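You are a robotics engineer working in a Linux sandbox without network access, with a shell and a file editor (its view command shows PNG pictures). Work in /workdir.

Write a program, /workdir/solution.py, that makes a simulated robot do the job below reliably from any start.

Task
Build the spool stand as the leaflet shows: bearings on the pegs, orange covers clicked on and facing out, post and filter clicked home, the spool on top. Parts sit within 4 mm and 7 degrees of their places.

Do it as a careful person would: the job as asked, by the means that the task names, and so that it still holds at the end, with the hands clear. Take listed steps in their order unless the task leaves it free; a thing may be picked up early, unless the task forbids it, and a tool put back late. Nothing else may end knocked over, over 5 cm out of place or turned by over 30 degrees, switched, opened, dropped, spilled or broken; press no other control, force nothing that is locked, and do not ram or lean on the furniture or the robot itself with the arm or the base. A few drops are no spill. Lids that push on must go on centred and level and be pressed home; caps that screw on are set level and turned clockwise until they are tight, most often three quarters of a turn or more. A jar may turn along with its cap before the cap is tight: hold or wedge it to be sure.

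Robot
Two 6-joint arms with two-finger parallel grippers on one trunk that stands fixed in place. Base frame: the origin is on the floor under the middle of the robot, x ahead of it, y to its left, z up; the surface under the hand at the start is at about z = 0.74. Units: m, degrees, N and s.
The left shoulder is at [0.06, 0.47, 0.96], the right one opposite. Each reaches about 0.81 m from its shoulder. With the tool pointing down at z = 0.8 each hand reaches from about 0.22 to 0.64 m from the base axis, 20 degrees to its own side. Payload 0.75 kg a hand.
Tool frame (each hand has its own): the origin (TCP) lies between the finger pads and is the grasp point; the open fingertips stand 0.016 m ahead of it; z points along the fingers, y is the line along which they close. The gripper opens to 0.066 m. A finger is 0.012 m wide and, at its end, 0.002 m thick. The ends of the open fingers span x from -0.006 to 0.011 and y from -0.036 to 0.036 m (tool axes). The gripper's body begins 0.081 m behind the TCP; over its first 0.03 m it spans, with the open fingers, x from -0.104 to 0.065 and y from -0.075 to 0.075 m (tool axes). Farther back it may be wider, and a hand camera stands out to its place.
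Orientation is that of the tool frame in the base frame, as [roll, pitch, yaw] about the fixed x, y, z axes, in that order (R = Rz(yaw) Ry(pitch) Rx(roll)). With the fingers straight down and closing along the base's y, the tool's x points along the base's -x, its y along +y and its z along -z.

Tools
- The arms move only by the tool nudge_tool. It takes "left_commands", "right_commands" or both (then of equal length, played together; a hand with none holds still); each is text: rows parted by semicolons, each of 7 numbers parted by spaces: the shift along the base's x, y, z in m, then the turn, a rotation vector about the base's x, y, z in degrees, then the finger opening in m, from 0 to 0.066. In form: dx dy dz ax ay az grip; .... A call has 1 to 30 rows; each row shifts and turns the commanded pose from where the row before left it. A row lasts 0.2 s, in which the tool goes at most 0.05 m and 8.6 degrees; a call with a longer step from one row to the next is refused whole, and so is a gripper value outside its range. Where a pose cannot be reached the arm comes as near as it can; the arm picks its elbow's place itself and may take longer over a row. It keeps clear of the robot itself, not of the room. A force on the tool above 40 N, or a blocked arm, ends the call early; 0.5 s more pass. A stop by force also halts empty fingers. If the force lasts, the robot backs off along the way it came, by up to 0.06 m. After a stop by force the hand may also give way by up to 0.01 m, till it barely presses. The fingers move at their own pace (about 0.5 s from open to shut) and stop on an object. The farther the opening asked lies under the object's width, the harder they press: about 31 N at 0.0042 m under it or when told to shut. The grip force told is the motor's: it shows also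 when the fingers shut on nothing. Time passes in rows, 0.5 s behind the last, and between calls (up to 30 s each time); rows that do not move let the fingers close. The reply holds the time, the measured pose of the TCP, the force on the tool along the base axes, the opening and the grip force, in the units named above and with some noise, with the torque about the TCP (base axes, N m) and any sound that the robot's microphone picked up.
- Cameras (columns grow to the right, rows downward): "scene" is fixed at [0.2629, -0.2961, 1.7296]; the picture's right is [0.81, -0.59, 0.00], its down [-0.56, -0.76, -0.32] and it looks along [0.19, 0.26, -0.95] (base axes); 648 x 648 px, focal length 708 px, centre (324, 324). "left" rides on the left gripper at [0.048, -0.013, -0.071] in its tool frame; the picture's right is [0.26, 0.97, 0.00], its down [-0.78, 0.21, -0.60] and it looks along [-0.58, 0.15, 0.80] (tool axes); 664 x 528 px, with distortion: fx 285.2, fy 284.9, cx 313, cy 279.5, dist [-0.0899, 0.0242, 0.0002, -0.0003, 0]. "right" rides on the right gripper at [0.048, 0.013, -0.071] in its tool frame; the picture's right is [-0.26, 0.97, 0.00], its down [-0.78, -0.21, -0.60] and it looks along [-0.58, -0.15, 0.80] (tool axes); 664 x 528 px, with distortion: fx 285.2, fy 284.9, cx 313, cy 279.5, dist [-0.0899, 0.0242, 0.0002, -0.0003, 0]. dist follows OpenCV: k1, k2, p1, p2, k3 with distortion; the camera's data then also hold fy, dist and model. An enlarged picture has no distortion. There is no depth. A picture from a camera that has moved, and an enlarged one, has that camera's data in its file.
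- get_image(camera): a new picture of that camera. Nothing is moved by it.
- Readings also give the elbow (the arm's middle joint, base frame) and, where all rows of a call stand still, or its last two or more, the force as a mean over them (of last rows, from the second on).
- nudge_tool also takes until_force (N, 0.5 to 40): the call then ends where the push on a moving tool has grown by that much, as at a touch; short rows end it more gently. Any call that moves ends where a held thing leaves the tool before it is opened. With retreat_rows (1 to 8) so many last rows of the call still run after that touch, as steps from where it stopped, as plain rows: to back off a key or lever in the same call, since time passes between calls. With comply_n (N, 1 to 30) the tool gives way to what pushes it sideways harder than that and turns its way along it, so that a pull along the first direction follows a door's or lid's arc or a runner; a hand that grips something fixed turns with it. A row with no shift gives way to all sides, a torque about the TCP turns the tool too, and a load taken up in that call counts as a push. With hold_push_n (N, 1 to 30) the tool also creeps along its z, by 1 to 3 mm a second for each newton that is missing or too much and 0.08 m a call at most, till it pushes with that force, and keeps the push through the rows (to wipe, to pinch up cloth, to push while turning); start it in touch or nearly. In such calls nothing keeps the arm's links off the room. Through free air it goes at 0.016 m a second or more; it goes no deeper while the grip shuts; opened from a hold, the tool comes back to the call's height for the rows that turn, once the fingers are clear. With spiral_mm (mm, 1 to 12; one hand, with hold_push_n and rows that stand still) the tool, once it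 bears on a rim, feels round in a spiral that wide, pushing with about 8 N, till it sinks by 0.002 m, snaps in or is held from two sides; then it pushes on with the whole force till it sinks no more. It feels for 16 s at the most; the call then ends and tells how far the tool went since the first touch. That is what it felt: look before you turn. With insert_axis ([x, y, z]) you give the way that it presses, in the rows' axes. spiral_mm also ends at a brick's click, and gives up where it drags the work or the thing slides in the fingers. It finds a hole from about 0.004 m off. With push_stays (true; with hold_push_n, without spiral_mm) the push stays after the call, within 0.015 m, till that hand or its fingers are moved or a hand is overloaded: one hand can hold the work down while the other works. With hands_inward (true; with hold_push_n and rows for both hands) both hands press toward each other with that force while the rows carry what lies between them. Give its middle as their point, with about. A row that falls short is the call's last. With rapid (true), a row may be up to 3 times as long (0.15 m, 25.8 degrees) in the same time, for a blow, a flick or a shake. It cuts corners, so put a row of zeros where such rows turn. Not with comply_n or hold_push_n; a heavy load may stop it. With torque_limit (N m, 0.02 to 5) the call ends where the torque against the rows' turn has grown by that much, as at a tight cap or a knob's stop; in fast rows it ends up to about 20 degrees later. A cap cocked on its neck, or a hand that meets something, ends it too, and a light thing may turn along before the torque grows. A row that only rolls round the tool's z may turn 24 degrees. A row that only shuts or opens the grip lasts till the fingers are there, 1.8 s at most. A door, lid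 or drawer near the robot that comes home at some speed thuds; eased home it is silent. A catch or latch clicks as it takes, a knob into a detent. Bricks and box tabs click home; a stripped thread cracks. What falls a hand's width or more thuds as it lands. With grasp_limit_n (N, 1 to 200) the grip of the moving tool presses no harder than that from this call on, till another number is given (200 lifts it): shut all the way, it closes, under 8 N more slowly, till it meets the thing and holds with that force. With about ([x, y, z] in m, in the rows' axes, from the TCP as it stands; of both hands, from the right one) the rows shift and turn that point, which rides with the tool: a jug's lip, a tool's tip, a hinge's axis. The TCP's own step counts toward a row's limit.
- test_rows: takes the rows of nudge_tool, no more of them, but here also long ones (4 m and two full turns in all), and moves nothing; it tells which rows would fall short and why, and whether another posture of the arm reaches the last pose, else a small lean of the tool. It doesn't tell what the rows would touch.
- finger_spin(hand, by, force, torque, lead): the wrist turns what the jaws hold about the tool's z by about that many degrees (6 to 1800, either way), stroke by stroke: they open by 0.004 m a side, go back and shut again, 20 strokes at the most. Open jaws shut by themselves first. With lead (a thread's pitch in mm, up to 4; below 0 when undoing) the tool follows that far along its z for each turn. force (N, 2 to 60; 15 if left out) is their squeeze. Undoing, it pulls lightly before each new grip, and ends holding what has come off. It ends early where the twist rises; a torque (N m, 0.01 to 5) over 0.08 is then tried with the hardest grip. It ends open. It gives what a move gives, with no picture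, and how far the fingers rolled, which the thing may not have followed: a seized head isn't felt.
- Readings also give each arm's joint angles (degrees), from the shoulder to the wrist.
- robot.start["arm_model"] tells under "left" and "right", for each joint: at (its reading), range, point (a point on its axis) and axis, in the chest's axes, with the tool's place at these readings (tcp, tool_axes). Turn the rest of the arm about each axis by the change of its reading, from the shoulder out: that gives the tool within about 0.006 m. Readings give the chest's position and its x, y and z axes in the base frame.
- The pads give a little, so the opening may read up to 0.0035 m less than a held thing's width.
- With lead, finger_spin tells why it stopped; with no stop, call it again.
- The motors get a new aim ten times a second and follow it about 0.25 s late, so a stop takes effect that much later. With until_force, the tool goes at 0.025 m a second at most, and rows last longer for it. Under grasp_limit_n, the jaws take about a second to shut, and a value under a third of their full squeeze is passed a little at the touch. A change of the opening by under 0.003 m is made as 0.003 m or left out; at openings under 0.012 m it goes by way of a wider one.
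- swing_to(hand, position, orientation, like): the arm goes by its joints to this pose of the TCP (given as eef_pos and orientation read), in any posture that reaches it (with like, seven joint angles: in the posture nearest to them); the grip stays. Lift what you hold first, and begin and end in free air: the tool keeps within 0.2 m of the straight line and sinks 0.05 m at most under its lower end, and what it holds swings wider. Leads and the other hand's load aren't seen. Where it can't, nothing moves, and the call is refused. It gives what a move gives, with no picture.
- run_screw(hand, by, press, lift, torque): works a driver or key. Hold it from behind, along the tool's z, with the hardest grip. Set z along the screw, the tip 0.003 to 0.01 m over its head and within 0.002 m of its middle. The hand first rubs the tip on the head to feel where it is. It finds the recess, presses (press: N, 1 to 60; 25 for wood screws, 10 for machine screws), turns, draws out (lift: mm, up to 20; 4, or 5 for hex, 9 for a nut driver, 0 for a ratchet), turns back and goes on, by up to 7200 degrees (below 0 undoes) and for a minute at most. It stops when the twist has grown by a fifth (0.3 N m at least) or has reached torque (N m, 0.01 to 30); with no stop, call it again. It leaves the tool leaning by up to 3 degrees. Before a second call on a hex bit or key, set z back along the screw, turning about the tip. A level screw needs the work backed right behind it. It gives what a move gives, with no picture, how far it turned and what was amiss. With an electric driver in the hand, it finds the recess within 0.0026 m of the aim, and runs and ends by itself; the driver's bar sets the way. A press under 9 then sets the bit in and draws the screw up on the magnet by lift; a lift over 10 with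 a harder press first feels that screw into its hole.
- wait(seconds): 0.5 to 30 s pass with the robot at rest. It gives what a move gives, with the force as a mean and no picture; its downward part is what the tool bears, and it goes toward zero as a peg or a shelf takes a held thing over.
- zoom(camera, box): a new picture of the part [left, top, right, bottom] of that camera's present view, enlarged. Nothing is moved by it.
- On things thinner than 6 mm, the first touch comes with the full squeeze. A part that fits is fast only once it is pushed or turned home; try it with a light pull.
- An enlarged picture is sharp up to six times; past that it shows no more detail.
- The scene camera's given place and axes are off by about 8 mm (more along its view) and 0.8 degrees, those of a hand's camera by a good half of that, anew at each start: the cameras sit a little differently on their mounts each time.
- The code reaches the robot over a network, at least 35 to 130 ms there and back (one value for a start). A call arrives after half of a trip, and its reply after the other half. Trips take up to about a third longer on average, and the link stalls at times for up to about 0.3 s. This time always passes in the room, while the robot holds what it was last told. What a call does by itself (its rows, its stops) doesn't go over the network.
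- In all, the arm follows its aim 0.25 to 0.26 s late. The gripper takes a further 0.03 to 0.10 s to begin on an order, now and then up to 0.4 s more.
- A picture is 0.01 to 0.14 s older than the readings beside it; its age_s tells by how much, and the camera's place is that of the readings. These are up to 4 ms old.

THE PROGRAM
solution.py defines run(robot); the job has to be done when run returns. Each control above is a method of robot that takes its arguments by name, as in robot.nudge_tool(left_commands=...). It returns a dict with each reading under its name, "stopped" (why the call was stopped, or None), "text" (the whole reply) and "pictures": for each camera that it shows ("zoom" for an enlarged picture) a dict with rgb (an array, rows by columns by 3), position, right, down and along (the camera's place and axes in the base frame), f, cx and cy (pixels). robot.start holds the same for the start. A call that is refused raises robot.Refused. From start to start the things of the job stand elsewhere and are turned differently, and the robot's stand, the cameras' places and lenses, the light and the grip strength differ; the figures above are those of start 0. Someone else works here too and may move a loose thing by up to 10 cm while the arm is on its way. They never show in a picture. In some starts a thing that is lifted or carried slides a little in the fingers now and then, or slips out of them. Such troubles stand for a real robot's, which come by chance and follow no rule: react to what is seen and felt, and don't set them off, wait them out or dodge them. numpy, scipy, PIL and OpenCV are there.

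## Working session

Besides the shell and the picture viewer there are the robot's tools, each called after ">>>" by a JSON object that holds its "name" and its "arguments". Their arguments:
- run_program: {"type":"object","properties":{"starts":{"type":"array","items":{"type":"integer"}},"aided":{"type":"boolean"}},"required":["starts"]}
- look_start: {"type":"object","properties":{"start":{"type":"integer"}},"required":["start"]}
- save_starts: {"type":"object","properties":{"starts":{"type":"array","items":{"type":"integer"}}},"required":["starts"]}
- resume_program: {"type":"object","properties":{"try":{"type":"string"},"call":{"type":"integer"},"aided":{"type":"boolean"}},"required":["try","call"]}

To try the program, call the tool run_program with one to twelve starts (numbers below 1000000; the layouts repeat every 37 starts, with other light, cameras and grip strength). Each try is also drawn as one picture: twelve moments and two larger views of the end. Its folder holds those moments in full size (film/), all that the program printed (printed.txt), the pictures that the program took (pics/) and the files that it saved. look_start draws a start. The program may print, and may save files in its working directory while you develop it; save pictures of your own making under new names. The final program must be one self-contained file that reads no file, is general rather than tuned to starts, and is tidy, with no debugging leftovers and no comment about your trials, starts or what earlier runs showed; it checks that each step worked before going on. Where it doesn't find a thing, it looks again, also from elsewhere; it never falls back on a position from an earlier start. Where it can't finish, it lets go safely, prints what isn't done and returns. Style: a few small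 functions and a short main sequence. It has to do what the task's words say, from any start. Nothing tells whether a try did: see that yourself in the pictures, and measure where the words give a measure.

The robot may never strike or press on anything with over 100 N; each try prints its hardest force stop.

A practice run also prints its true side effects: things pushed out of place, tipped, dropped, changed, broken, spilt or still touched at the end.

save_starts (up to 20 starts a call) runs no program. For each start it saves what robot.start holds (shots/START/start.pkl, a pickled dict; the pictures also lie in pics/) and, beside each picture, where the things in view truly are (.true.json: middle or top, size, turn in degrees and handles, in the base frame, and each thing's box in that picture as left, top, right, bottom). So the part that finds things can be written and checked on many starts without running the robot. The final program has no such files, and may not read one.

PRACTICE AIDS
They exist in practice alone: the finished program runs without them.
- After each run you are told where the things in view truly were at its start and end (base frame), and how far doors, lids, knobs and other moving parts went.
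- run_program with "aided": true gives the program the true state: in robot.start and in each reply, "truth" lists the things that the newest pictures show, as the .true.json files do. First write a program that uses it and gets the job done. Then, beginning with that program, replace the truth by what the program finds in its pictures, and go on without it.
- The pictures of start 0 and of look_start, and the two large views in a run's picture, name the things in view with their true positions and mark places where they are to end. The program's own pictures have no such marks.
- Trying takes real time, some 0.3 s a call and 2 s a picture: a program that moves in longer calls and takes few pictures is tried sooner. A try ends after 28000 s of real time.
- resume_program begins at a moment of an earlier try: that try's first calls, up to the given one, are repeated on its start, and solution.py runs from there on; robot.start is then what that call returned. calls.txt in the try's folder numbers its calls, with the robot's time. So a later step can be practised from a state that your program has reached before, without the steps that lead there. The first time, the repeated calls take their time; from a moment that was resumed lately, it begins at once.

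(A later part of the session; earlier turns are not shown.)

```bash
cd /workdir; ls; ls src dev v runs; wc -l src/*.py; cat runs/013_start11/log.txt | head -150
```

```text
dev
log.txt
mk.sh
old
pics
runs
sh.py
shots
solution.py
src
start0
tools.py
v
dev:
a_geom.py
b_models.py
basic.py
c_vision.py
dbg.py
dbg2.py
e1.py
kin.py
param.py
t1.py
t2.py
t3.py
t_simple.py
t_util.py

runs:
002_start0
003_start0
004_start0
004_start11
004_start18
005_start0
006_start11
007_start11
008_start11
009_start11
010_start11
010_start3
011_start0
011_start1
011_start11
011_start13
011_start16
011_start19
011_start2
011_start3
011_start4
011_start5
011_start7
011_start9
012_start11
013_start11

src:
a_geom.py
b_shapes.py
c_parts.py
d_vision.py
e_kin.py
f_survey.py
g_plan.py
h_arm.py
i_cell.py
j_skills.py

v:
a.png
cal.pkl
cal.py
cal2.py
cal3.py
cal4.pkl
cal4.py
cal5.py
cal6.py
cal7.py
cal8.py
det.py
det2.pkl
det2.py
dims.py
doe.py
f.py
fing.pkl
fing.py
fing2.py
fr.py
fr2.py
g.py
g2.py
h.py
k.py
lay.py
lay2.py
lay3.py
leaf.png
leaf.py
plan.py
plan2.py
plan3.py
pose0.pkl
pose1.pkl
pose11.pkl
pose13.pkl
pose16.pkl
pose19.pkl
pose2.pkl
pose3.pkl
pose4.pkl
pose5.pkl
pose7.pkl
pose9.pkl
s1.py
s2.py
s3.py
s4.py
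s5.py
sur.py
   58 src/a_geom.py
  103 src/b_shapes.py
  106 src/c_parts.py
  219 src/d_vision.py
   42 src/e_kin.py
   68 src/f_survey.py
  159 src/g_plan.py
  140 src/h_arm.py
   94 src/i_cell.py
  138 src/j_skills.py
 1127 total
  53     0  travel right [371.4 -97.6 866.4] miss [ 2.4 -2.9  3.  -0.1 -0.5 -0.1] q [50. 31. 82. -1. 66. 51.]
  54     0   fit f001 spot_stand bas 0.92 [ 0.1 -0.   0.   0.2  0.   0.2]
  55     1  travel left [421.3  96.  979.7] miss [ -2.6  -1.5 -17.5   2.7   2.    0.2] q [ 25.  29. 104.  98.  71.  46.]
  56     1  slide right [371.8 -97.4 819.4] miss [-0.9  1.8  1.2  0.3 -0.   0.1] F [1.  2.2 4.3]
  57     1   fit f002 spot_stand bas 0.84 [ 1.6 -0.1 -0.2  0.1  0.3 -0.1]
  59     2   fit f003 gauge fra 0.80 bas 0.85 [ 0.5  0.   0.2  0.1 -0.2  0.2] [ 0.2 -0.1  0.   0.2  0.3  0.1] [ 0.1  0.  -0.1 -0.2  0.2 -0.2]
  59     2 MISS [ 1.6  1.1 26.1  0.1 -0.3  0.1]
  59     2    T stand base [ 383. -115.  756.] 89.0 0 [0.74, 0.773]
  59     2    T roller frame [536. 338. 750.] 112.0 0 [0.74, 0.76]
  59     2    T roller frame [360. -93. 803.] 179.0 90 [0.779, 0.827]
  59     2    T frame cover [392.  89. 744.] 51.0 0 [0.74, 0.749]
  59     2    T frame cover [302. 197. 744.] 150.0 0 [0.74, 0.749]
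  60     2  slide right [371.9 -97.2 816.6] miss [-0.2 -0.6 -1.2 -0.1  0.1 -0. ] F [-0.1  1.4  4.6]
  60     2  settle right True miss [-0.2 -0.6 -1.2 -0.1  0.1 -0. ] F [-0.1  1.4  4.6]
  62     2   fit f004 gauge fra 0.82 bas 0.85 [ 0.   0.2 -0.  -0.1 -0.1 -0. ] [-0.2  0.   0.1  0.1 -0.1  0. ] [-0.   0.  -0.1  0.1  0.1  0. ]
  62     2 MISS [-0.4 -0.1 20.9  0.2  0.4 -0. ]
  62     2    T stand base [ 383. -115.  756.] 89.0 0 [0.74, 0.773]
  62     2    T roller frame [536. 338. 750.] 112.0 0 [0.74, 0.76]
  62     2    T roller frame [361. -96. 798.] 179.0 91 [0.774, 0.822]
  62     2    T frame cover [392.  89. 744.] 51.0 0 [0.74, 0.749]
  62     2    T frame cover [302. 197. 744.] 150.0 0 [0.74, 0.749]
  74     3  settle right True miss [-0.1  0.3  0.5 -0.2  0.3 -0.1] F [-3.  -5.3 -0.5]
  75     3  slide right [371.6 -97.4 809.5] miss [ 0.1  0.6 -0.3 -0.1  0.2  0.1] F [0.8 2.  5.2]
  76     3  slide right [371.6 -97.4 802.5] miss [-0.2  0.5 -0.2  0.1  0.   0.2] F [1.5 1.5 4.6]
  78     3   fit f005 gauge fra 0.79 bas 0.82 [ 0.4 -0.   0.2  0.  -0.1  0.1] [ 0.1  0.4  0.4  0.1 -0.   0.1] [ 0.  -0.1 -0.1  0.4 -0.1 -0.2]
  78     3 MISS [ 0.1  0.3  7.7 -0.1  0.4  0.3]
  78     3    T stand base [ 383. -115.  756.] 89.0 0 [0.74, 0.773]
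  78     3    T roller frame [536. 338. 750.] 112.0 0 [0.74, 0.76]
  78     3    T roller frame [361. -95. 785.] 179.0 90 [0.761, 0.809]
  78     3    T frame cover [392.  89. 744.] 51.0 0 [0.74, 0.749]
  78     3    T frame cover [302. 197. 744.] 150.0 0 [0.74, 0.749]
  79     3  slide right [371.8 -97.1 796.7] miss [ 0.7  0.1  0.5 -0.   0.1  0. ] F [-0.4  0.7  5.1]
  80     3  slide right [371.8 -97.  792.7] miss [ 0.5  0.   3.7  0.2  0.  -0.1] F [ 0.9  1.1 11. ]
  82     4   fit f006 gauge fra 0.85 bas 0.81 [-0.3 -0.1 -0.1 -0.  -0.1 -0. ] [-0.  -0.3 -0.   0.1  0.  -0.2] [-0.   0.   0.   0.1 -0.1 -0. ]
  82     4 MISS [ 0.5 -0.5  1.8 -0.   0.1 -0.1]
  82     4    T stand base [ 383. -115.  756.] 89.0 0 [0.74, 0.773]
  82     4    T roller frame [536. 338. 750.] 112.0 0 [0.74, 0.76]
  82     4    T roller frame [361. -95. 779.] 179.0 90 [0.755, 0.803]
  82     4    T frame cover [392.  89. 744.] 51.0 0 [0.74, 0.749]
  82     4    T frame cover [302. 197. 744.] 150.0 0 [0.74, 0.749]
  83     4  slide right [371.8 -97.5 789.6] miss [ 0.4  0.7  6.7 -0.1 -0.  -0.1] F [-1.1 -1.4 16.3]
  84     4  slide right [371.8 -97.5 785.6] miss [ 0.9  0.7  9.9  0.1 -0.1 -0.1] F [-3.  -3.9 21.7]
  86     4   fit f007 gauge fra 0.85 bas 0.79 [ 0.2 -0.2 -0.   0.1  0.   0. ] [ 0.1  0.1 -0.  -0.   0.1 -0. ] [ 0.2 -0.  -0.8  0.6  0.2 -0. ]
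  86     5 MISS [ 0.6 -0.5  1.7 -0.   0.4 -0.1]
  86     5    T stand base [ 383. -115.  756.] 89.0 0 [0.74, 0.773]
  86     5    T roller frame [536. 338. 750.] 112.0 0 [0.74, 0.76]
  86     5    T roller frame [361. -94. 779.] 179.0 90 [0.755, 0.803]
  86     5    T frame cover [392.  89. 744.] 51.0 0 [0.74, 0.749]
  86     5    T frame cover [302. 197. 744.] 150.0 0 [0.74, 0.749]
  87     5  slide right [372.7 -96.8 795.4] miss [-0.1 -0.1 -0.1 -0.1 -0.  -0. ] F [-0.5 -0.1  0.4]
  88     5  grip right 21.3 21.3 F [ 5.4  8.3 -1.8]
  89     5  slide right [372.9 -97.6 845.3] miss [ 0.5 -0.5 -1.3 -0.1 -0.  -0.1] F [ 1.5  1.9 -7.6]
  90     5    T stand base [ 383. -115.  756.] 89.0 0 [0.74, 0.773]
  90     5    T roller frame [536. 338. 750.] 112.0 0 [0.74, 0.76]
  90     5    T roller frame [361. -95. 779.] 179.0 90 [0.755, 0.803]
  90     5    T frame cover [392.  89. 744.] 51.0 0 [0.74, 0.749]
  90     5    T frame cover [302. 197. 744.] 150.0 0 [0.74, 0.749]
  90     6 route frame 5.8 -1 at [-45.6   0.   20.5] z [ 0.  0. -1.] y [ 0. -1.  0.] w 28 tw 0 => at [3.6 7.  7.6] z [-0. -1.  0.] y [ 0.  0. -1.] w 15 tw 0
  91     7  travel right [ 290. -400. 1040.] miss [ 2.9  1.3 12.5  0.7 -0.7  0.2] q [ 17. -24. 116.  -0.  85.  17.]
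  92     7  travel left [553.3 293.8 810.5] miss [-7.   0.9 -7.1 -0.8  2.9 -0.4] q [ 19.  45.  70.   2.  67. -50.]
  93     7   fit f008 spot fra 0.95 [-0.7  0.7  2.9  0.3 -0.6 -0.1]
  94     7  slide left [548.7 293.4 784.4] miss [-3.6 -0.7 -0.2 -0.3  0.6 -0.4] F [ 3.6 -1.8  3.5]
  96     7  settle left True miss [-0.4  0.  -0.2 -0.1 -0.2 -0.2] F [ 5.3 -1.2 -1.9]
  97     7   fit f009 spot fra 0.89 [-0.5 -0.1  0.1  0.2  0.   0.1]
  98     7  slide left [549.3 293.4 762.6] miss [-0.3 -1.1  0.8  0.  -0.1 -0.3] F [-12.8   4.7   4. ]
  99     7  settle left True miss [ 0.3 -0.1  0.9  0.  -0.1  0. ] F [-5.3  0.3 -1.7]
 100     7  grip left 0 26.6 F [-0.7 -1.  -1. ]
 101     7  slide left [549.5 293.4 783.5] miss [ 0.5  0.3 -1.1 -0.   0.  -0. ] F [ 2.3 -1.3 -8.2]
 102     7  slide left [550.  293.7 817.4] miss [ 0.7 -0.  -0.6  0.2  0.1  0. ] F [ 0.6  0.3 -7.7]
 103     7   fit f010 spot fra 0.95 [-0.4  0.1  0.5  0.5  0.  -0.4]
 103     7   hold left at [-45.9   0.1  21.5] z [-0. -0. -1.] y [-0. -1.  0.] w 28 tw 0
 103     7 route frame 4.2 -1 at [-45.9   0.1  21.5] z [-0. -0. -1.] y [-0. -1.  0.] w 28 tw 0 => at [3.6 7.  7.6] z [-0. -1.  0.] y [ 0.  0. -1.] w 15 tw 0
 104     7  travel left [425.5  26.2 892.6] miss [-0.8  1.1 -4.4  0.9 -0.1  0.7] q [37. 43. 68. 48. 66. -7.]
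 105     8   fit f011 spot fra 0.94 [ 0.1 -0.1 -0.3  0.6 -0.2  0.2]
 105     8   hold left at [-46.    0.1  21.2] z [ 0. -0. -1.] y [-0. -1.  0.] w 28 tw 0
 107     8  travel right [358.7   2.4 918.5] miss [-4.4  0.3 -8.2 -2.3  1.5  1. ] q [  55.   22.   99.   25.   18. -122.]
 108     8   fit f012 spot fra 0.86 [-0.  -1.2 -0.1 -0.3 -0.3  0.5]
 109     8  slide right [370.3  21.  899.9] miss [-2.6 -3.5 -3.9 -1.3  0.5  0.5] F [-6.5 -8.1  3.1]
 112     8  settle right False miss [ 0.1 -1.2 -0.9 -0.1 -0.1 -0.1] F [0.  0.1 0.3]
 113     8   fit f013 spot fra 0.70 [-0.2  3.6 -2.   3.6  0.6  2.1]
 114     8  slide right [376.9  37.6 881.3] miss [ 3.1 -4.8 -4.  -1.3 -0.4 -1.2] F [-6.3 -8.1  4.8]
 117     8  settle right False miss [ 2.4 -3.7 -2.8 -0.8  0.3 -1.6] F [ 4.3  6.9 -1.7]
 118     8  grip right 0 14.3 F [ 2.4  3.1 -0.4]
 119     8  grip left 40 40.3 F [-6.7  4.7  0.8]
 120     8  slide left [439.   58.8 924.1] miss [3.  2.7 0.9 0.1 0.4 0.7] F [ 1.7 -1.8 -6.5]
 121     8  travel left [ 290.  400. 1040.] miss [-0.3  1.8 11.9 -0.4 -2.  -0.3] q [ 17. -26. 117.  -1.  84.  17.]
 122     8   fit f014 spot fra 0.52 [-0.3 -1.7  2.3  3.9 -2.  -1.3]
 122     8   hold right at [-0.5  6.1  6.7] z [-0.  -1.  -0.1] y [ 0.   0.1 -1. ] w 15 tw 0
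 122     9 route frame 1.1 1 at [-0.5  6.1  6.7] z [-0.  -1.  -0.1] y [ 0.   0.1 -1. ] w 15 tw 0 => None
 124     9  travel right [ 366.6 -131.3  866.2] miss [-11.2  14.    0.    5.2   1.7   2.9] q [46. 25. 93. 11. 58. 40.]
 125     9   fit f015 spot_stand bas 0.65 fra 0.72 [-1.7  2.4 -1.9 -0.1  0.2  0.1]
 126     9  travel left [405.5  17.7 928.2] miss [ -6.1   0.7 -18.6   2.8   2.2   0.2] q [ 35.  39.  98. 108.  65.  40.]
 127     9  slide right [ 366.7 -131.1  818.9] miss [-7.6  8.9 -0.1  3.6  1.2  1.7] F [1.2 1.2 4.7]
 128    10   fit f016 spot_stand bas 0.92 fra 0.92 [ 0.7  0.7  1.6  0.6  0.1 -0. ]
 130    10   fit f017 gauge fra 0.69 bas 0.89 fra 0.92 [ 0.1  0.7  0.4 -0.1  0.2 -0.1] [-1.1 -0.2  0.  -0.2 -0.1 -0.1] [ 1.2  1.4 -3.5 -1.3  4.1  2.3]
 130    10 MISS [ 9.4  7.6 28.4  5.6 -5.  -0.2]
 130    10    T stand base [ 383. -115.  756.] 89.0 0 [0.74, 0.773]
 130    10    T roller frame [ 352. -123.  805.] 0.0 98 [0.775, 0.835]
 130    10    T roller frame [361. -95. 779.] 179.0 90 [0.755, 0.803]
 130    10    T frame cover [392.  89. 744.] 51.0 0 [0.74, 0.749]
 130    10    T frame cover [302. 197. 744.] 150.0 0 [0.74, 0.749]
 131    10  slide right [ 366.4 -131.5  813.2] miss [-5.1  8.4  0.7  2.4  1.5  1.3] F [1.5 0.7 3.7]
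 135    10  settle right False miss [-2.5  1.4  0.1  0.4  0.8  0.4] F [-2.8 -2.8  0.2]
 137    11   fit f018 gauge fra 0.65 bas 0.89 fra 0.92 [-0.1  0.1 -0.4  0.1  0.1 -0.2] [-0.1 -0.  -0.4 -0.1  0.1 -0.1] [-0.   0.3 -0.  -0.7 -0.1 -0.3]
 137    11 MISS [ 1.6  2.6 22.6  0.6 -1.2  0.8]
 137    11    T stand base [ 383. -115.  756.] 89.0 0 [0.74, 0.773]
 137    11    T roller frame [ 358. -132.  800.] 0.0 93 [0.775, 0.824]
 137    11    T roller frame [361. -94. 779.] 179.0 93 [0.754, 0.803]
 137    11    T frame cover [392.  89. 744.] 51.0 0 [0.74, 0.749]
 137    11    T frame cover [302. 197. 744.] 150.0 0 [0.74, 0.749]
 149    11  settle right False miss [-0.1 -0.5 -0.4  0.4 -0.1 -0.1] F [-1.8 -3.1 -0.7]
 150    11  slide right [ 366.4 -131.7  805.8] miss [ 0.4 -0.7  0.4  0.  -0.2 -0.1] F [-7.5 -9.7  5.7]
 151    11  slide right [ 366.4 -131.7  798.8] miss [ 0.3 -0.5 -0.6 -0.1  0.1 -0. ] F [-5.  -8.   4.7]
 153    12   fit f019 gauge fra 0.81 bas 0.88 fra 0.94 [ 0.4 -0.2  0.1 -0.1 -0.6 -0.4] [ 0.   0.2  0.   0.4 -0.2  0. ] [-0.1  0.2  0.1 -2.  -1.1 -0.6]
 153    12 MISS [-0.3  0.   7.7 -1.  -1.3  1.1]
 153    12    T stand base [ 383. -115.  756.] 89.0 0 [0.74, 0.773]
 153    12    T roller frame [ 360. -135.  785.] -1.0 92 [0.76, 0.81]
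 153    12    T roller frame [361. -94. 779.] 179.0 92 [0.754, 0.803]
 153    12    T frame cover [392.  89. 744.] 51.0 0 [0.74, 0.749]
 153    12    T frame cover [302. 197. 744.] 150.0 0 [0.74, 0.749]
 154    12  slide right [ 366.6 -131.8  792.8] miss [ 0.4  0.3 -0.1 -0.  -0.2  0.4] F [ -7. -10.   3.]
 155    12  slide right [ 366.7 -131.8  788.8] miss [ 0.5  0.3  3.8 -0.  -0.2  0.4] F [-0.9 -0.8 11.9]
 157    12   fit f020 gauge fra 0.80 bas 0.79 fra 0.94 [-0.1  0.2 -0.   0.2  0.3  0.5] [-0.1 -0.   0.  -0.   0.2  0.1] [ 0.   0.  -0.  -0.   0.2 -0. ]
 157    12 MISS [ 0.2 -0.3  1.7 -0.2 -0.3 -0.1]
 157    12    T stand base [ 383. -115.  756.] 89.0 0 [0.74, 0.773]
 157    12    T roller frame [ 360. -135.  779.] -1.0 90 [0.755, 0.803]
 157    12    T roller frame [361. -94. 779.] 179.0 92 [0.754, 0.803]
 157    12    T frame cover [392.  89. 744.] 51.0 0 [0.74, 0.749]
 157    12    T frame cover [302. 197. 744.] 150.0 0 [0.74, 0.749]
 158    12  slide right [ 366.8 -131.7  785.9] miss [ 0.6  0.4  6.6  0.  -0.2  0.1] F [-11.9 -14.3  15.1]
 159    12  slide right [ 366.8 -131.7  781.9] miss [ 0.7  0.4 10.5  0.2 -0.2  0.2] F [-4.5 -4.8 24.3]
 161    13   fit f021 gauge fra 0.78 bas 0.81 fra 0.93 [ 0.  -0.2  0.1  0.  -0.   0. ] [ 0.1 -0.   0.2  0.   0.   0.1] [ 0.1  0.  -0.3  0.2  0.   0. ]
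 161    13 MISS [ 0.5 -0.4  1.7 -0.2 -0.   0.2]
 161    13    T stand base [ 383. -115.  756.] 89.0 0 [0.74, 0.773]
 161    13    T roller frame [ 361. -134.  779.] -1.0 90 [0.755, 0.803]
 161    13    T roller frame [361. -94. 779.] 179.0 92 [0.755, 0.803]
 161    13    T frame cover [392.  89. 744.] 51.0 0 [0.74, 0.749]
 161    13    T frame cover [302. 197. 744.] 150.0 0 [0.74, 0.749]
 162    13  slide right [ 367.5 -131.3  792.3] miss [-0.2 -0.1  0.  -0.1  0.1  0. ] F [1.6 1.2 1.3]
 163    13  grip right 21.3 21.3 F [-1.7 -1.6 -1.7]
 164    13  slide right [ 366.2 -131.4  842.3] miss [ 0.7  1.1 -1.  -0.1  0.4  0.3] F [ 1.4  0.5 -7. ]
 165    13    T stand base [ 383. -115.  756.] 89.0 0 [0.74, 0.773]
 165    13    T roller frame [ 361. -134.  779.] -1.0 90 [0.755, 0.803]
 165    13    T roller frame [361. -95. 779.] 179.0 91 [0.755, 0.803]
 165    13    T frame cover [392.  89. 744.] 51.0 0 [0.74, 0.749]
 165    13    T frame cover [302. 197. 744.] 150.0 0 [0.74, 0.749]
```

```bash
cd /workdir; cat src/a_*.py src/b_*.py src/c_*.py
```

```text
import functools
import itertools

import cv2
import numpy as np
from scipy.optimize import least_squares
from scipy.spatial import ConvexHull
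from scipy.spatial.transform import Rotation

# ---------------------------------------------------------------- geometry
# Lengths are in mm and angles in degrees; a pose is a 4 x 4 matrix.

X, Y, Z = np.eye(3)
SAME = np.eye(4)
TABLE = 740.0
norm, inv = np.linalg.norm, np.linalg.inv


def unit(v):
    return np.asarray(v, float) / (norm(v, axis=-1, keepdims=True) + 1e-12)


def pose(at=(0, 0, 0), axes=np.eye(3)):
    T = np.eye(4)
    T[:3, :3], T[:3, 3] = axes, at
    return T


def turn(vector, about=(0, 0, 0)):
    R = cv2.Rodrigues(np.radians(np.asarray(vector, float)))[0]
    return pose(about - R @ np.asarray(about, float), R)


def facing(z, y, at=(0, 0, 0)):
    """The pose with this z axis and a y axis as near to the given one as can be."""
    z = unit(z)
    x = unit(np.cross(y, z))
    return pose(at, np.c_[x, np.cross(z, x), z])


def apply(T, points):
    return np.asarray(points, float) @ T[:3, :3].T + T[:3, 3]


def gap(A, B):
    """The shift and the rotation vector that take pose A to pose B."""
    R = Rotation.from_matrix(B[:3, :3] @ A[:3, :3].T)
    return np.r_[B[:3, 3] - A[:3, 3], R.as_rotvec(degrees=True)]


def moved(T, step):
    return pose(T[:3, 3] + step[:3], turn(step[3:])[:3, :3] @ T[:3, :3])


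def angle(a, b):
    return np.degrees(np.arccos(np.clip(unit(a) @ unit(b), -1, 1)))


# ------------------------------------------------------------------ shapes

def box(x, y, z):
    """Corners of a box; a single number stands for the range from minus to plus it."""
    return np.array(list(itertools.product(*[(-r, r) if np.isscalar(r) else r for r in (x, y, z)])), float)


def rectangle(x, y, z):
    return box(x, y, [z])[[0, 1, 3, 2]]


def ring(radius, z, x=0.0, sides=36):
    a = np.linspace(0, 2 * np.pi, sides, endpoint=False)
    return np.c_[x + radius * np.cos(a), radius * np.sin(a), np.full(sides, z)]


def drum(radius, z, x=0.0, sides=36):
    return np.vstack([ring(radius, h, x, sides) for h in z])


def along_edges(edges, spacing):
    """Rows of point, direction and whatever else is known of an edge, at even steps along each."""
    rows = []
    for a, b, *known in edges:
        n = max(1, round(norm(b - a) / spacing))
        rows.append(np.c_[a + np.outer((np.arange(n) + 0.5) / n, b - a), [np.hstack([unit(b - a), *known])] * n])
    return np.vstack(rows)


class Shape:
    """Convex solids (colour, corners) with flat marks on them (colour, outline, normal)."""

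    def __init__(self, solids, marks=(), spacing=1.5):
        self.colours = np.array([item[0] for item in [*solids, *marks]])
        self.corners = np.vstack([corners for _, corners in solids])
        self.low, self.high = self.corners.min(0), self.corners.max(0)
        self.middle = (self.low + self.high) / 2
        self.radius = norm(self.corners - self.middle, axis=1).max()
        self.planes, edges = [], []
        for k, (_, corners) in enumerate(solids):
            hull = ConvexHull(corners)
            normals = hull.equations[:, :3]
            self.planes.append(np.unique(hull.equations.round(4), axis=0))
            edges += [(*corners[np.delete(hull.simplices[i], side)], normals[i], normals[j], normals[i] + normals[j], k)
                      for (i, side), j in np.ndenumerate(hull.neighbors) if j > i and normals[i] @ normals[j] < 0.9999]
        self.skin = np.r_[self.corners, along_edges(edges, 2 * spacing)[:, :3]]
        for k, (_, outline, normal) in enumerate(marks, len(solids)):
            edges += [(a, b, normal, normal, unit(a - outline.mean(0)), k) for a, b in zip(outline, np.roll(outline, 1, 0))]
        rows = along_edges(edges, spacing)
        for k, planes in enumerate(self.planes):
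            buried = (rows[:, :3] @ planes[:, :3].T + planes[:, 3]).max(1) < 0.05
            rows = rows[~buried | (rows[:, -1] == k) | (rows[:, -1] >= len(solids))]
        self.points, self.tangents, self.n1, self.n2, self.outward = np.split(rows[:, :-1], 5, axis=1)
        self.colour, self.printed = self.colours[rows[:, -1].astype(int)], rows[:, -1] >= len(solids)

    def distance(self, points, limit):
        """How near the points come to the solids (own axes), at most the limit."""
        near = points[((points > self.low - limit) & (points < self.high + limit)).all(1)]
        if not len(near):
            return limit
        return min(limit, *((near @ planes[:, :3].T + planes[:, 3]).max(1).min() for planes in self.planes))

    def hides(self, eye, points):
        """Which points lie behind one of the solids as seen from the eye (own axes)."""
        hidden = np.zeros(len(points), bool)
        rays = points - eye
        ends = 1 - 0.6 / norm(rays, axis=1)
        for planes in self.planes:
            height = planes[:, :3] @ eye + planes[:, 3] + 0.05
            slope = rays @ planes[:, :3].T
            t = -height / np.where(abs(slope) < 1e-9, 1e-9, slope)
            enter = np.where(slope < 0, t, 0).max(1, initial=0)
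            hidden |= (height.max() > 0) & (enter < np.minimum(np.where(slope >= 0, t, 1).min(1, initial=1), ends))
        return hidden


class Body:
    """A shape at a pose."""

    def __init__(self, shape, at=None):
        self.shape, self.pose = shape, at

    @property
    def middle(self):
        return apply(self.pose, self.shape.middle)


def shift_all(bodies, change):
    for body in bodies:
        body.pose = change @ body.pose


def clearance(these, those, limit):
    """The least distance between two sets of bodies, at most the limit."""
    for a, b in itertools.product(these, those):
        if norm(a.middle - b.middle) < a.shape.radius + b.shape.radius + limit:
            T = inv(a.pose) @ b.pose
            limit = b.shape.distance(apply(inv(T), a.shape.skin), a.shape.distance(apply(T, b.shape.skin), limit))
            if limit < 0:
                break
    return limit


# ------------------------------------------------------------------- parts

class Kind(Shape):
    """A shape that can be looked for.

    clue: a colour, where that is on the part, and about how wide it shows.
    rests: the poses in which it lies on the table. twins: turns that leave it the same.
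    pinches: a point, an axis and a width at which fingers can hold it.
    """

    def __init__(self, name, solids, marks=(), clue=None, rests=(SAME,), twins=(SAME,), pinches=(), spacing=1.5):
        super().__init__(solids, marks, spacing)
        self.name, self.clue, self.twins, self.pinches = name, clue, twins, pinches
        self.rests = [pose(TABLE * Z) @ rest for rest in rests]


def lying(rotation, height):
    return pose(height * Z) @ turn(rotation)


def on_sheet(outline):
    return apply(pose([0, -96.5, 0]) @ turn(54.3 * X), outline)


def across(points):
    return points[:, [0, 2, 1]]


HALF_TURNS = (SAME, turn(180 * Z))
SHEET = turn(54.3 * X)[:3, 2]

BASE = Kind(
    'base',
    [('wood', box(70, (-119.8, 74.9), (3.5, 15))), ('black', box(26.5, 32, (15, 33.4))),
     ('black', box(14, (-107.3, -85.3), (15, 29.4)))],
    [('any', rectangle(5.1, 26.9, 33.4) + 13.25 * s * X, Z) for s in (-1, 1)]
    + [('any', rectangle(9.75, 6.7, 29.4) - 96.3 * Y, Z)],
    clue=('black', (0, 0, 28), 62), spacing=2)
FRAME = Kind(
    'frame',
    [('teal', corners) for corners in [
        drum(14, (0, 7), -40), drum(14, (0, 7), 40), box(40, (-14, 1.9), (0, 7)), box(21.9, (-13.9, -4.2), (7, 15.3)),
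        np.r_[box(25, (-32.2, -14), (0, 7)), box(23.65, (-34, -14), (1, 6))],
        *(np.r_[drum(3.8, (7, 19.4), x, 16), ring(3.15, 20.5, x, 16)] for x in (-40, 40))]],
    clue=('teal', (0, -10, 7), 56),
    pinches=[((0, -24, 5.5), X, 50), ((0, -16, 5.5), Y, 36), ((-42, 0, 5.5), Y, 28), ((42, 0, 5.5), Y, 28),
             ((0, -8, 7.6), Z, 15.3), ((0, -25, 3.5), Z, 7)])
COVER = Kind(
    'cover', [('orange', np.r_[drum(14, (0, 9), -40), drum(14, (0, 9), 40)])],
    [('any', ring(radius, 9, x), Z) for x in (-40, 40) for radius in (7.7, 8.7)],
    clue=('orange', (0, 0, 6), 56), twins=HALF_TURNS,
    pinches=[((x, 0, 6), Y, 28) for x in (-35, 0, 35)] + [((0, y, 4.5), Z, 9) for y in (-9, 9)])
BEARING = Kind(
    'bearing', [('steel', drum(11, (-3.5, 3.5)))],
    [(colour, ring(radius, 3.5 * s), s * Z) for s in (-1, 1) for colour, radius in (('red', 9.3), ('steel', 6))],
    clue=('red', (0, 0, 3.5), 12), rests=[pose(15.5 * Z)],
    twins=[turn(a * Z) @ flip for a in range(0, 360, 15) for flip in (SAME, turn(180 * X))],
    pinches=[((0, 0, z), X, 22) for z in (0.5, 4)])
POST = Kind(
    'post',
    [('pale', box(11, 8, (14, 58))), ('pale', box(8, 5, (0, 14))),
     ('pale', np.r_[box(6, 3.25, (58, 67)), box(5.2, 2.45, (58, 68.5))])],
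    clue=('grey', (0, 0, 36), 36), twins=HALF_TURNS, pinches=[((0, 0, 50), X, 22), ((0, 0, 50), Y, 16)])
FILTER = Kind(
    'filter', [('green', box(11.2, 10.2, (0, 17.6))), ('green', across(drum(11, (-12, 12))) + 23.6 * Z)],
    [('any', across(ring(8.4, 12.5 * s)) + 23.6 * Z, s * Y) for s in (-1, 1)],
    clue=('green', (0, 0, 17), 30), rests=[lying(90 * Y, 11.2)], twins=HALF_TURNS,
    pinches=[((0, 0, 9), X, 22.4), ((0, 0, 9), Y, 20.4), ((0, 0, 23.6), Y, 25), ((0, 0, 21), X, 22.4)])
SPOOL = Kind(
    'spool',
    [('black', drum(70, (19.65, 22.5), 0, 72)), ('black', drum(70, (-22.5, -19.65), 0, 72)),
     ('purple', drum(58, (-19.65, 19.65), 0, 72))],
    [('any', ring(26, 22.5 * s), s * Z) for s in (-1, 1)],
    clue=('purple', (0, 0, 0), 60), rests=[lying(90 * X, 77)], twins=(SAME, turn(180 * Y)),
    pinches=[((0, 52, 0), Z, 45)], spacing=3)
RACK = Kind('rack', [('black', box(98, 18, (0, 5)))] + [('', drum(6, (5, 12), x, 8)) for x in (-78, -26, 26, 78)],
            clue=('black', (0, 0, 5), 78), twins=HALF_TURNS, spacing=3)
HOLDER_SOLIDS = [('pale', box(25, 25, (0, 5))), ('pale', box(14, 11, (5, 19)))]
HOLDER = Kind('holder', HOLDER_SOLIDS)
HELD_POST = Kind('post in its holder', [*HOLDER_SOLIDS, ('pale', box(11, 8, (19, 63.5))), ('pale', box(6, 3.25, (63.5, 74)))],
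                 clue=('grey', (0, 0, 15), 56))
CHOCK = Kind('chock', [('', box(55, 36, (0, 20)))], spacing=4)
LEAFLET = Kind(
    'leaflet', [('pale', np.r_[on_sheet(box(210, (0, 326), [0])), box(210, [96.5], [0])])],
    [('black', on_sheet(rectangle((104, 171), (27, 67), 0)), SHEET), ('wood', on_sheet(rectangle((79, 174), (10, 84), 0)), SHEET),
     ('black', on_sheet(ring(23, 0) + [-19, 66, 0]), SHEET), ('black', on_sheet(ring(16, 0) + [-147, 59, 0]), SHEET)],
    clue=('purple', on_sheet([-24, 68, 0]), 18), spacing=8)


STAND = Body(Shape([('', box((-100, 172), 500, (700, 834)))], spacing=10), SAME)
NEIGHBOUR = Shape([('', box((200, 900), (0, 400), (700, 805)))], spacing=10)
WRIST = Shape([('', box((120, 330), 38, 38))], spacing=6)
PALM = Shape([('', corners) for corners in [
    box((-25, 35), 80, (-109, -75)), box((35, 70), 31, (-105, -65)), box((-117, -57), 32, (-140, -87)),
    box((-57, -20), 20, (-135, -76)), box(43, 40, (-240, -104))]], spacing=4)


@functools.cache
def fingers(opening):
    sections = [box(x, np.add(y, opening / 2), [z]) for x, y, z in [
        ((-1.4, 8.6), (0, 2), 16), ((-14.1, 15.7), (3.5, 17.5), -20), ((-17, 17.3), (4.3, 21), -28),
        ((-27, 28), (6, 25.5), -48), (20, (6.5, 25.5), -72)]]
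    pieces = [('black', sections[:2]), ('', sections[1:3]), ('', sections[2:])]
    return Shape([(colour, np.vstack(piece) * [1, s, 1]) for colour, piece in pieces for s in (-1, 1)])
```

```bash
cd /workdir; cat src/d_*.py src/e_*.py src/f_*.py
```

```text
# ------------------------------------------------------------------ vision

# Hue, tolerance and least chroma of each colour, where the table counts as neutral.
HUES = {'red': (26, 14, 0.12), 'orange': (52, 12, 0.14), 'wood': (72, 25, 0.04), 'green': (173, 20, 0.15),
        'teal': (211, 19, 0.13), 'grey': (250, 45, 0.025), 'purple': (290, 18, 0.12)}


def ramp(x, low, high):
    return np.clip((x - low) / (high - low), 0, 1)


class View:
    """A picture without distortion, with the pose of its camera and the fingers in front of it."""

    def __init__(self, picture, table_colour, at, mount, fingers):
        self.rgb = np.float32(picture['rgb'] / table_colour)
        self.soft = cv2.GaussianBlur(self.rgb, (0, 0), 0.7)
        self.f, self.centre = picture['f'], np.array([picture['cx'], picture['cy']]) - 0.5
        self.size = np.array(self.rgb.shape[1::-1])
        self.pose, self.mount, self.fingers = at, mount, fingers
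        self.maps = {}

    def project(self, points):
        local = apply(inv(self.pose), points)
        depth = np.maximum(local[..., 2:], 1.0)
        return self.f * local[..., :2] / depth + self.centre, depth[..., 0]

    def onto(self, pixel, height):
        """Where the ray through a pixel comes down to this height."""
        ray = self.pose[:3, :3] @ np.r_[(pixel - self.centre) / self.f, 1]
        return self.pose[:3, 3] + ray * (height - self.pose[2, 3]) / min(ray[2], -1e-3)

    def likeness(self, colour):
        """How much each pixel looks like a colour, from 0 to 1."""
        if colour not in self.maps:
            rgb = self.soft
            if colour == 'grey':
                rgb = rgb / (cv2.medianBlur(np.uint8(np.clip(rgb, 0, 1.7) * 150), 121) / 150 + 0.01)
            r, g, b = np.moveaxis(rgb / (rgb.sum(2, keepdims=True) + 0.15), 2, 0)
            chroma = (r - g) / 2 ** 0.5 + 1j * (r + g - 2 * b) / 6 ** 0.5
            lit = ramp(self.soft.max(2), 0.25, 0.4)
            if colour in HUES:
                hue, tolerance, least = HUES[colour]
                off = abs(np.angle(chroma * np.exp(-1j * np.radians(hue)), deg=True))
                like = ramp(off / tolerance, 1.3, 0.7) * ramp(abs(chroma) / least, 0.5, 1) * (lit if least < 0.1 else 1)
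            elif colour == 'black':
                like = ramp(rgb.max(2), 0.7, 0.4)
            elif colour == 'pale':
                like = ramp(abs(chroma), 0.14, 0.09) * lit
            else:
                like = 1 - self.likeness('red') if colour == 'steel' else np.ones_like(lit)
            self.maps[colour] = np.float32(like)
        return self.maps[colour]


def sample(image, spots):
    return cv2.remap(image, np.float32(spots), None, cv2.INTER_LINEAR, borderMode=cv2.BORDER_REPLICATE)


def in_front(view, body, others):
    """Those of the others that may hide some of a body."""
    eye = view.pose[:3, 3]
    ray = body.middle - eye
    return [other for other in others for way in [other.middle - eye]
            if norm(way - ray * np.clip(way @ ray / (ray @ ray), 0, 1)) < other.shape.radius + body.shape.radius]


class Edges:
    """The edge points of a body that a view should show."""

    def __init__(self, view, body, others=()):
        self.view, self.body, shape = view, body, body.shape
        rays = unit(apply(inv(body.pose), view.pose[:3, 3]) - shape.points)
        c1, c2 = (rays * shape.n1).sum(1), (rays * shape.n2).sum(1)
        crease = (np.minimum(c1, c2) > 0.1) & (((shape.n1 * shape.n2).sum(1) < 0.85) | shape.printed)
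        index = np.flatnonzero(((c1 * c2 < 0) & ~shape.printed | crease) & (shape.colour != ''))
        self.whole = len(index)
        world = apply(body.pose, shape.points[index])
        pixel, depth = view.project(world)
        shown = ((pixel > 3) & (pixel < view.size - 4)).all(1) & (depth > 15)
        for other in {body, *in_front(view, body, [*others, Body(view.fingers, view.pose @ inv(view.mount))])}:
            back = inv(other.pose)
            shown[shown] = ~other.shape.hides(apply(back, view.pose[:3, 3]), apply(back, world[shown]))
        index, world, self.pixel = index[shown], world[shown], pixel[shown]
        self.points, self.colour, self.count = shape.points[index], shape.colour[index], len(index)
        self.border = (~crease | shape.printed)[index] & (self.colour != 'any')
        self.scale = view.f / np.median(depth[shown]) if self.count else 1.0
        self.along, outward = (unit(view.project(world + 0.1 * v[index] @ body.pose[:3, :3].T)[0] - self.pixel)
                               for v in (shape.tangents, shape.outward))
        self.normal = self.along[:, ::-1] * [1, -1]
        self.normal *= np.where((self.normal * outward).sum(1) < 0, -1, 1)[:, None]

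    def likeness(self, spots, chosen=slice(None)):
        """How much the picture has each point's own colour at that point's row of spots."""
        like = np.zeros(spots.shape[:2], np.float32)
        for colour in set(self.colour[chosen]):
            own = self.colour[chosen] == colour
            like[own] = sample(self.view.likeness(colour), spots[own])
        return like

    def contrast(self, shifts, step):
        """The mean contrast across the borders for each of some shifts across the picture."""
        chosen = np.flatnonzero(self.border)[::1 + self.border.sum() // 90]
        sides = [np.float32(self.pixel[chosen, None] + self.scale * (shifts + way * step * self.normal[chosen, None])) for way in (-1, 1)]
        inner, outer = (self.likeness(side, chosen) for side in sides)
        change = np.square(np.subtract(*(sample(self.view.soft, side) for side in sides))) @ np.ones(3, np.float32)
        return (inner - outer + 0.5 * inner * outer * change / (change + 0.15 ** 2)).mean(0)

    def scan(self, reach):
        """Note the picture's edges within reach of each point."""
        self.step = step = max(1.0, reach * self.scale / 14)
        n = max(5, int(reach * self.scale / step)) + 4
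        offsets = step * np.arange(-n, n + 1)
        spots = self.pixel[:, None] + offsets[:, None] * self.normal[:, None]
        soft = cv2.GaussianBlur(self.view.rgb, (0, 0), 0.8 * step)
        strip = np.mean([sample(soft, spots + k * step * self.along[:, None]) for k in (-1.5, 0, 1.5)], 0)
        slope = norm(strip[:, 2:] - strip[:, :-2], axis=2)
        before, peak, after = slope[:, 1:-3], slope[:, 2:-2], slope[:, 3:-1]
        self.offsets = offsets[3:-3] + step * np.clip((after - before) / (4 * peak - 2 * before - 2 * after + 1e-6), -0.5, 0.5)
        like = self.likeness(spots)
        inner, outer = like[:, :-6], like[:, 6:]
        self.strength = (peak > before) * (peak >= after) * peak ** 2 / (peak ** 2 + 0.06 ** 2) * inner * np.where(
            self.border[:, None], 1 - 0.6 * outer, 0.5 * outer)
        return self

    def match(self, width):
        """For each point: where it is, how far its edge lies off, a weight, and the direction of that."""
        view = self.view
        world = apply(self.body.pose, self.points)
        pixel, depth = view.project(world)
        off = self.offsets - ((pixel - self.pixel) * self.normal).sum(1)[:, None]
        weights = self.strength * np.exp(-0.5 * (off / max(width * self.scale, 0.8 * self.step)) ** 2)
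        total = weights.sum(1)
        slant = -((pixel - view.centre) * self.normal).sum(1) / view.f
        off = (weights * off).sum(1) / (total + 1e-9) * depth / view.f
        return world, off, total / (total + 0.25), np.c_[self.normal, slant] @ view.pose[:3, :3].T

    def found(self):
        """How many of the border points lie on an edge of the picture."""
        return int(np.sum(self.match(0.3)[2][self.border] > 0.4))


def fit(views, bodies, groups, reach, others=()):
    """Move groups of bodies and cameras till the bodies' edges lie on the pictures' edges.

    A group is (members, a pose, how far they may be off along and about its axes).
    Returns the matched edges.
    """
    prior = np.concatenate([np.asarray(spread, float) + 1e-4 for _, _, spread in groups]) ** -2
    total = np.zeros(len(prior))
    while True:
        edges = [Edges(view, body, [*bodies, *others]) for view in views for body in bodies]
        edges = [e.scan(reach) for e in edges if e.count]
        for width in reach * np.array([0.6, 0.6, 0.45, 0.45, 0.3, 0.3, 0.2, 0.2]):
            H, g = np.diag(prior), -prior * total
            for e in edges:
                world, off, weight, direction = e.match(width)
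                J = np.hstack([((e.body in members) - (e.view in members)) * np.c_[
                    direction @ pivot[:3, :3], np.radians(np.cross(world - pivot[:3, 3], direction)) @ pivot[:3, :3]]
                    for members, pivot, _ in groups])
                weight = weight / (0.15 + 1.0 / e.scale + 0.3 * width) ** 2
                H += J.T @ (J * weight[:, None])
                g += J.T @ (weight * off)
            steps = np.linalg.solve(H, g)
            total += steps
            for (members, pivot, _), step in zip(groups, steps.reshape(-1, 6)):
                shift_all(members, pivot @ moved(SAME, step) @ inv(pivot))
        if reach < 1.3:
            return edges
        reach /= 2


def support(edges, body, doubt=5):
    """The share of a body's border that the pictures bear out."""
    own = [e for e in edges if e.body is body]
    return sum(e.found() for e in own) / (sum(e.border.sum() for e in own) + doubt)


def spots(view, kind, others):
    """Resting poses of a kind at the patches of its colour that have about its size."""
    colour, point, size = kind.clue
    _, _, stats, centres = cv2.connectedComponentsWithStats(np.uint8(view.likeness(colour) > 0.5))
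    for (area, centre), rest in itertools.product(zip(stats[1:, 4], centres[1:]), kind.rests):
        own = apply(rest, point)
        spot = view.onto(centre, own[2])
        width = area ** 0.5 * view.project(spot)[1] / view.f
        taken = any(other.shape.distance(apply(inv(other.pose), [spot]), 5) < 1 for other in others)
        if 0.45 < width / size < 1.8 and 215 < spot[0] < 850 and -750 < spot[1] < 430 and not taken:
            yield [turn(yaw * Z, spot) @ pose(spot - own) @ rest for yaw in range(0, 360, 10)]


def align(view, bodies, reach, others=()):
    """The shift of bodies across the picture at which their colours suit it best, as (contrast, shift)."""
    edges = [e for body in bodies for e in [Edges(view, body, [*bodies, *others])] if e.border.sum() > 7]
    if not edges:
        return 0.0, SAME
    shifts = np.stack(np.meshgrid(*[np.linspace(-reach, reach, 17)] * 2), 2).reshape(-1, 2)
    contrast = np.average([e.contrast(shifts, max(1.0, reach / 8)) for e in edges], 0, [e.border.sum() ** 0.5 for e in edges])
    best = np.argmax(contrast - 0.03 * norm(shifts, axis=1) / reach)
    return contrast[best], pose(view.pose[:3, :2] @ shifts[best])


def best_match(view, kind, guesses, reach, others=()):
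    """The guess that suits the view best once it is aligned, as (contrast, pose)."""
    tries = [(*align(view, [Body(kind, guess)], reach, others), guess) for guess in guesses]
    contrast, shift, guess = max(tries, key=lambda t: t[0])
    return contrast, shift @ guess


def sightings(view, kind, spread, others=()):
    """The matched edges of all things of a kind that a view shows."""
    for guesses in spots(view, kind, others):
        contrast, guess = best_match(view, kind, guesses, max(8, 0.5 * kind.radius), others)
        if contrast > 0.1:
            body = Body(kind, guess)
            body.pose = pose(view.onto(view.project(body.middle)[0], apply(guesses[0], kind.middle)[2]) - body.middle) @ guess
            yield from fit([view], [body], [([body], pose(body.middle), spread)], max(3, kind.radius / 7), others)




# -------------------------------------------------------------- kinematics

LIMITS = np.array([[-175, 175], [-100, 66], [27, 172], [-165, 165], [10, 118], [-165, 165]], float)
UPPER_ARM, ELBOW_BEND, FOREARM, HAND = 305.94, 11.31, 300.0, 199.8
TOOL = pose(HAND * X, np.c_[-Z, Y, X])


def shoulder(side):
    """The side is 1 for the right arm and -1 for the left."""
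    return np.array([59.7, -470.0 * side, 960.2])


def links(side, q):
    """The poses of an arm's six links and of its tool."""
    steps = [pose(shoulder(side)) @ turn(side * q[0] * Z), turn(q[1] * Y), pose([60, 0, 300]) @ turn((q[2] - 90) * Y),
             turn(side * q[3] * X), pose(FOREARM * X) @ turn(q[4] * Y), turn(side * q[5] * X), TOOL]
    return list(itertools.accumulate(steps, np.matmul))


def forward(side, q):
    return links(side, q)[-1]


def backward(side, T):
    """The joint angles for a tool pose, with the elbow up; stretched out if it is too far."""
    wrist = T[:3, 3] - HAND * T[:3, 2] - shoulder(side)
    d, a, b = norm(wrist), UPPER_ARM, FOREARM
    heading = np.degrees(np.arctan2(wrist[1], wrist[0]))
    rise, near, bend = np.degrees(np.arccos(np.clip(
        [wrist[2] / d, (a * a + d * d - b * b) / (2 * a * d), (a * a + b * b - d * d) / (2 * a * b)], -1, 1)))
    R = (turn(heading * Z) @ turn((rise - near - bend + 90) * Y))[:3, :3].T @ T[:3, :3] @ TOOL[:3, :3].T
    wrist = [side * np.arctan2(R[1, 0], -R[2, 0]), np.arccos(np.clip(R[0, 0], -1, 1)), side * np.arctan2(R[0, 1], R[0, 2])]
    return np.r_[side * heading, rise - near - ELBOW_BEND, 180 + ELBOW_BEND - bend, np.degrees(wrist)]


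def strain(side, T):
    """A cost that grows as a tool pose takes the joints to their limits."""
    q = backward(side, T)
    slack = np.minimum(q - LIMITS[:, 0], LIMITS[:, 1] - q)
    return np.exp(-slack / 12).sum() + (q[3] / 150) ** 2 + (q[5] / 300) ** 2 if slack.min() > 0 else np.inf


# ------------------------------------------------------------------ survey

ON_TABLE = [10, 10, 2, 0.5, 0.5, 8]
COUNTS = {BASE: 1, SPOOL: 1, RACK: 1, FRAME: 2, COVER: 2}


def landmarks(views):
    """The clear sightings in views that may be centimetres off, as (edges, thing, twin)."""
    seen = []
    for kind, count in COUNTS.items():
        found = [e for view in views for e in sightings(view, kind, [20, 20, 20, 5, 5, 10]) if e.count > 0.6 * e.whole]
        things = []
        for e in sorted(found, key=lambda e: -support([e], e.body)):
            if support([e], e.body) < 0.75:
                break
            alike = [(norm(gap(thing.pose, e.body.pose @ twin) * [1, 1, 0, 0, 0, 1.5]), thing, twin)
                     for thing in things for twin in kind.twins]
            distance, thing, twin = min(alike, key=lambda a: a[0], default=(np.inf, None, None))
            if distance < 60:
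                seen.append((e, thing, twin))
            elif len(things) < count:
                own = e.body.pose @ inv(kind.rests[0])
                yaw = np.degrees(np.arctan2(own[1, 1], own[0, 1])) - 90
                things.append(Body(kind, pose(e.body.pose[:3, 3] * [1, 1, 0]) @ turn(yaw * Z) @ kind.rests[0]))
                seen.append((e, things[-1], SAME))
    return seen


def calibrate(arms, views):
    """Find how far each joint is from its reading: all views have to agree on what lies where on the table."""
    marks = []
    for e, thing, twin in landmarks(views):
        world, off, weight, _ = e.match(0.3)
        pixel, depth = e.view.project(world)
        pixel += (off * e.view.f / depth)[:, None] * e.normal
        marks.append((e, thing, apply(inv(twin), e.points), pixel, 8 * weight / e.count ** 0.5))
    things = {thing: thing.pose for _, thing, *_ in marks}
    spread = np.r_[np.tile([1.0, 0.8, 0.8, 2.5, 1.5, 2.5], 2), np.tile([1, 1, 1, 0.2, 0.2, 0.2], len(views)), np.full(3 * len(things), 100)]

    def misfit(x):
        offsets, shakes, slides = np.split(x * spread, [12, 12 + 6 * len(views)])
        for arm, offset in zip(arms, offsets.reshape(2, 6)):
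            arm.offsets = offset
        for view, shake in zip(views, shakes.reshape(-1, 6)):
            view.pose = moved(forward(view.arm.side, view.reading + view.arm.offsets) @ view.mount, shake)
        for (thing, start), (dx, dy, yaw) in zip(things.items(), slides.reshape(-1, 3)):
            thing.pose = moved(start, [dx, dy, 0, 0, 0, yaw])
        return np.concatenate([x, *(((e.view.project(apply(thing.pose, points))[0] - pixel) * e.normal).sum(1) * weight
                                    for e, thing, points, pixel, weight in marks)])
    misfit(least_squares(misfit, np.zeros(len(spread)), loss='soft_l1', max_nfev=25).x)


def find(views, kind, known):
    """The things of a kind that the views show and that aren't inside known ones, as (support, body), best first."""
    found = []
    for view in views:
        for e in sightings(view, kind, ON_TABLE, known):
            body = e.body
            if support([e], body) > 0.3 and e.count > 0.4 * e.whole and clearance([body], known, 0) > -3:
                edges = fit(views, [body], [([body], pose(body.middle), ON_TABLE)], 3, known)
                found.append((support(edges, body, 0.5 * e.whole), body))
    best = []
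    for share, body in sorted(found, key=lambda f: -f[0]):
        if all(norm(body.middle - other.middle) > 15 for _, other in best):
            best.append((share, body))
    return best
```

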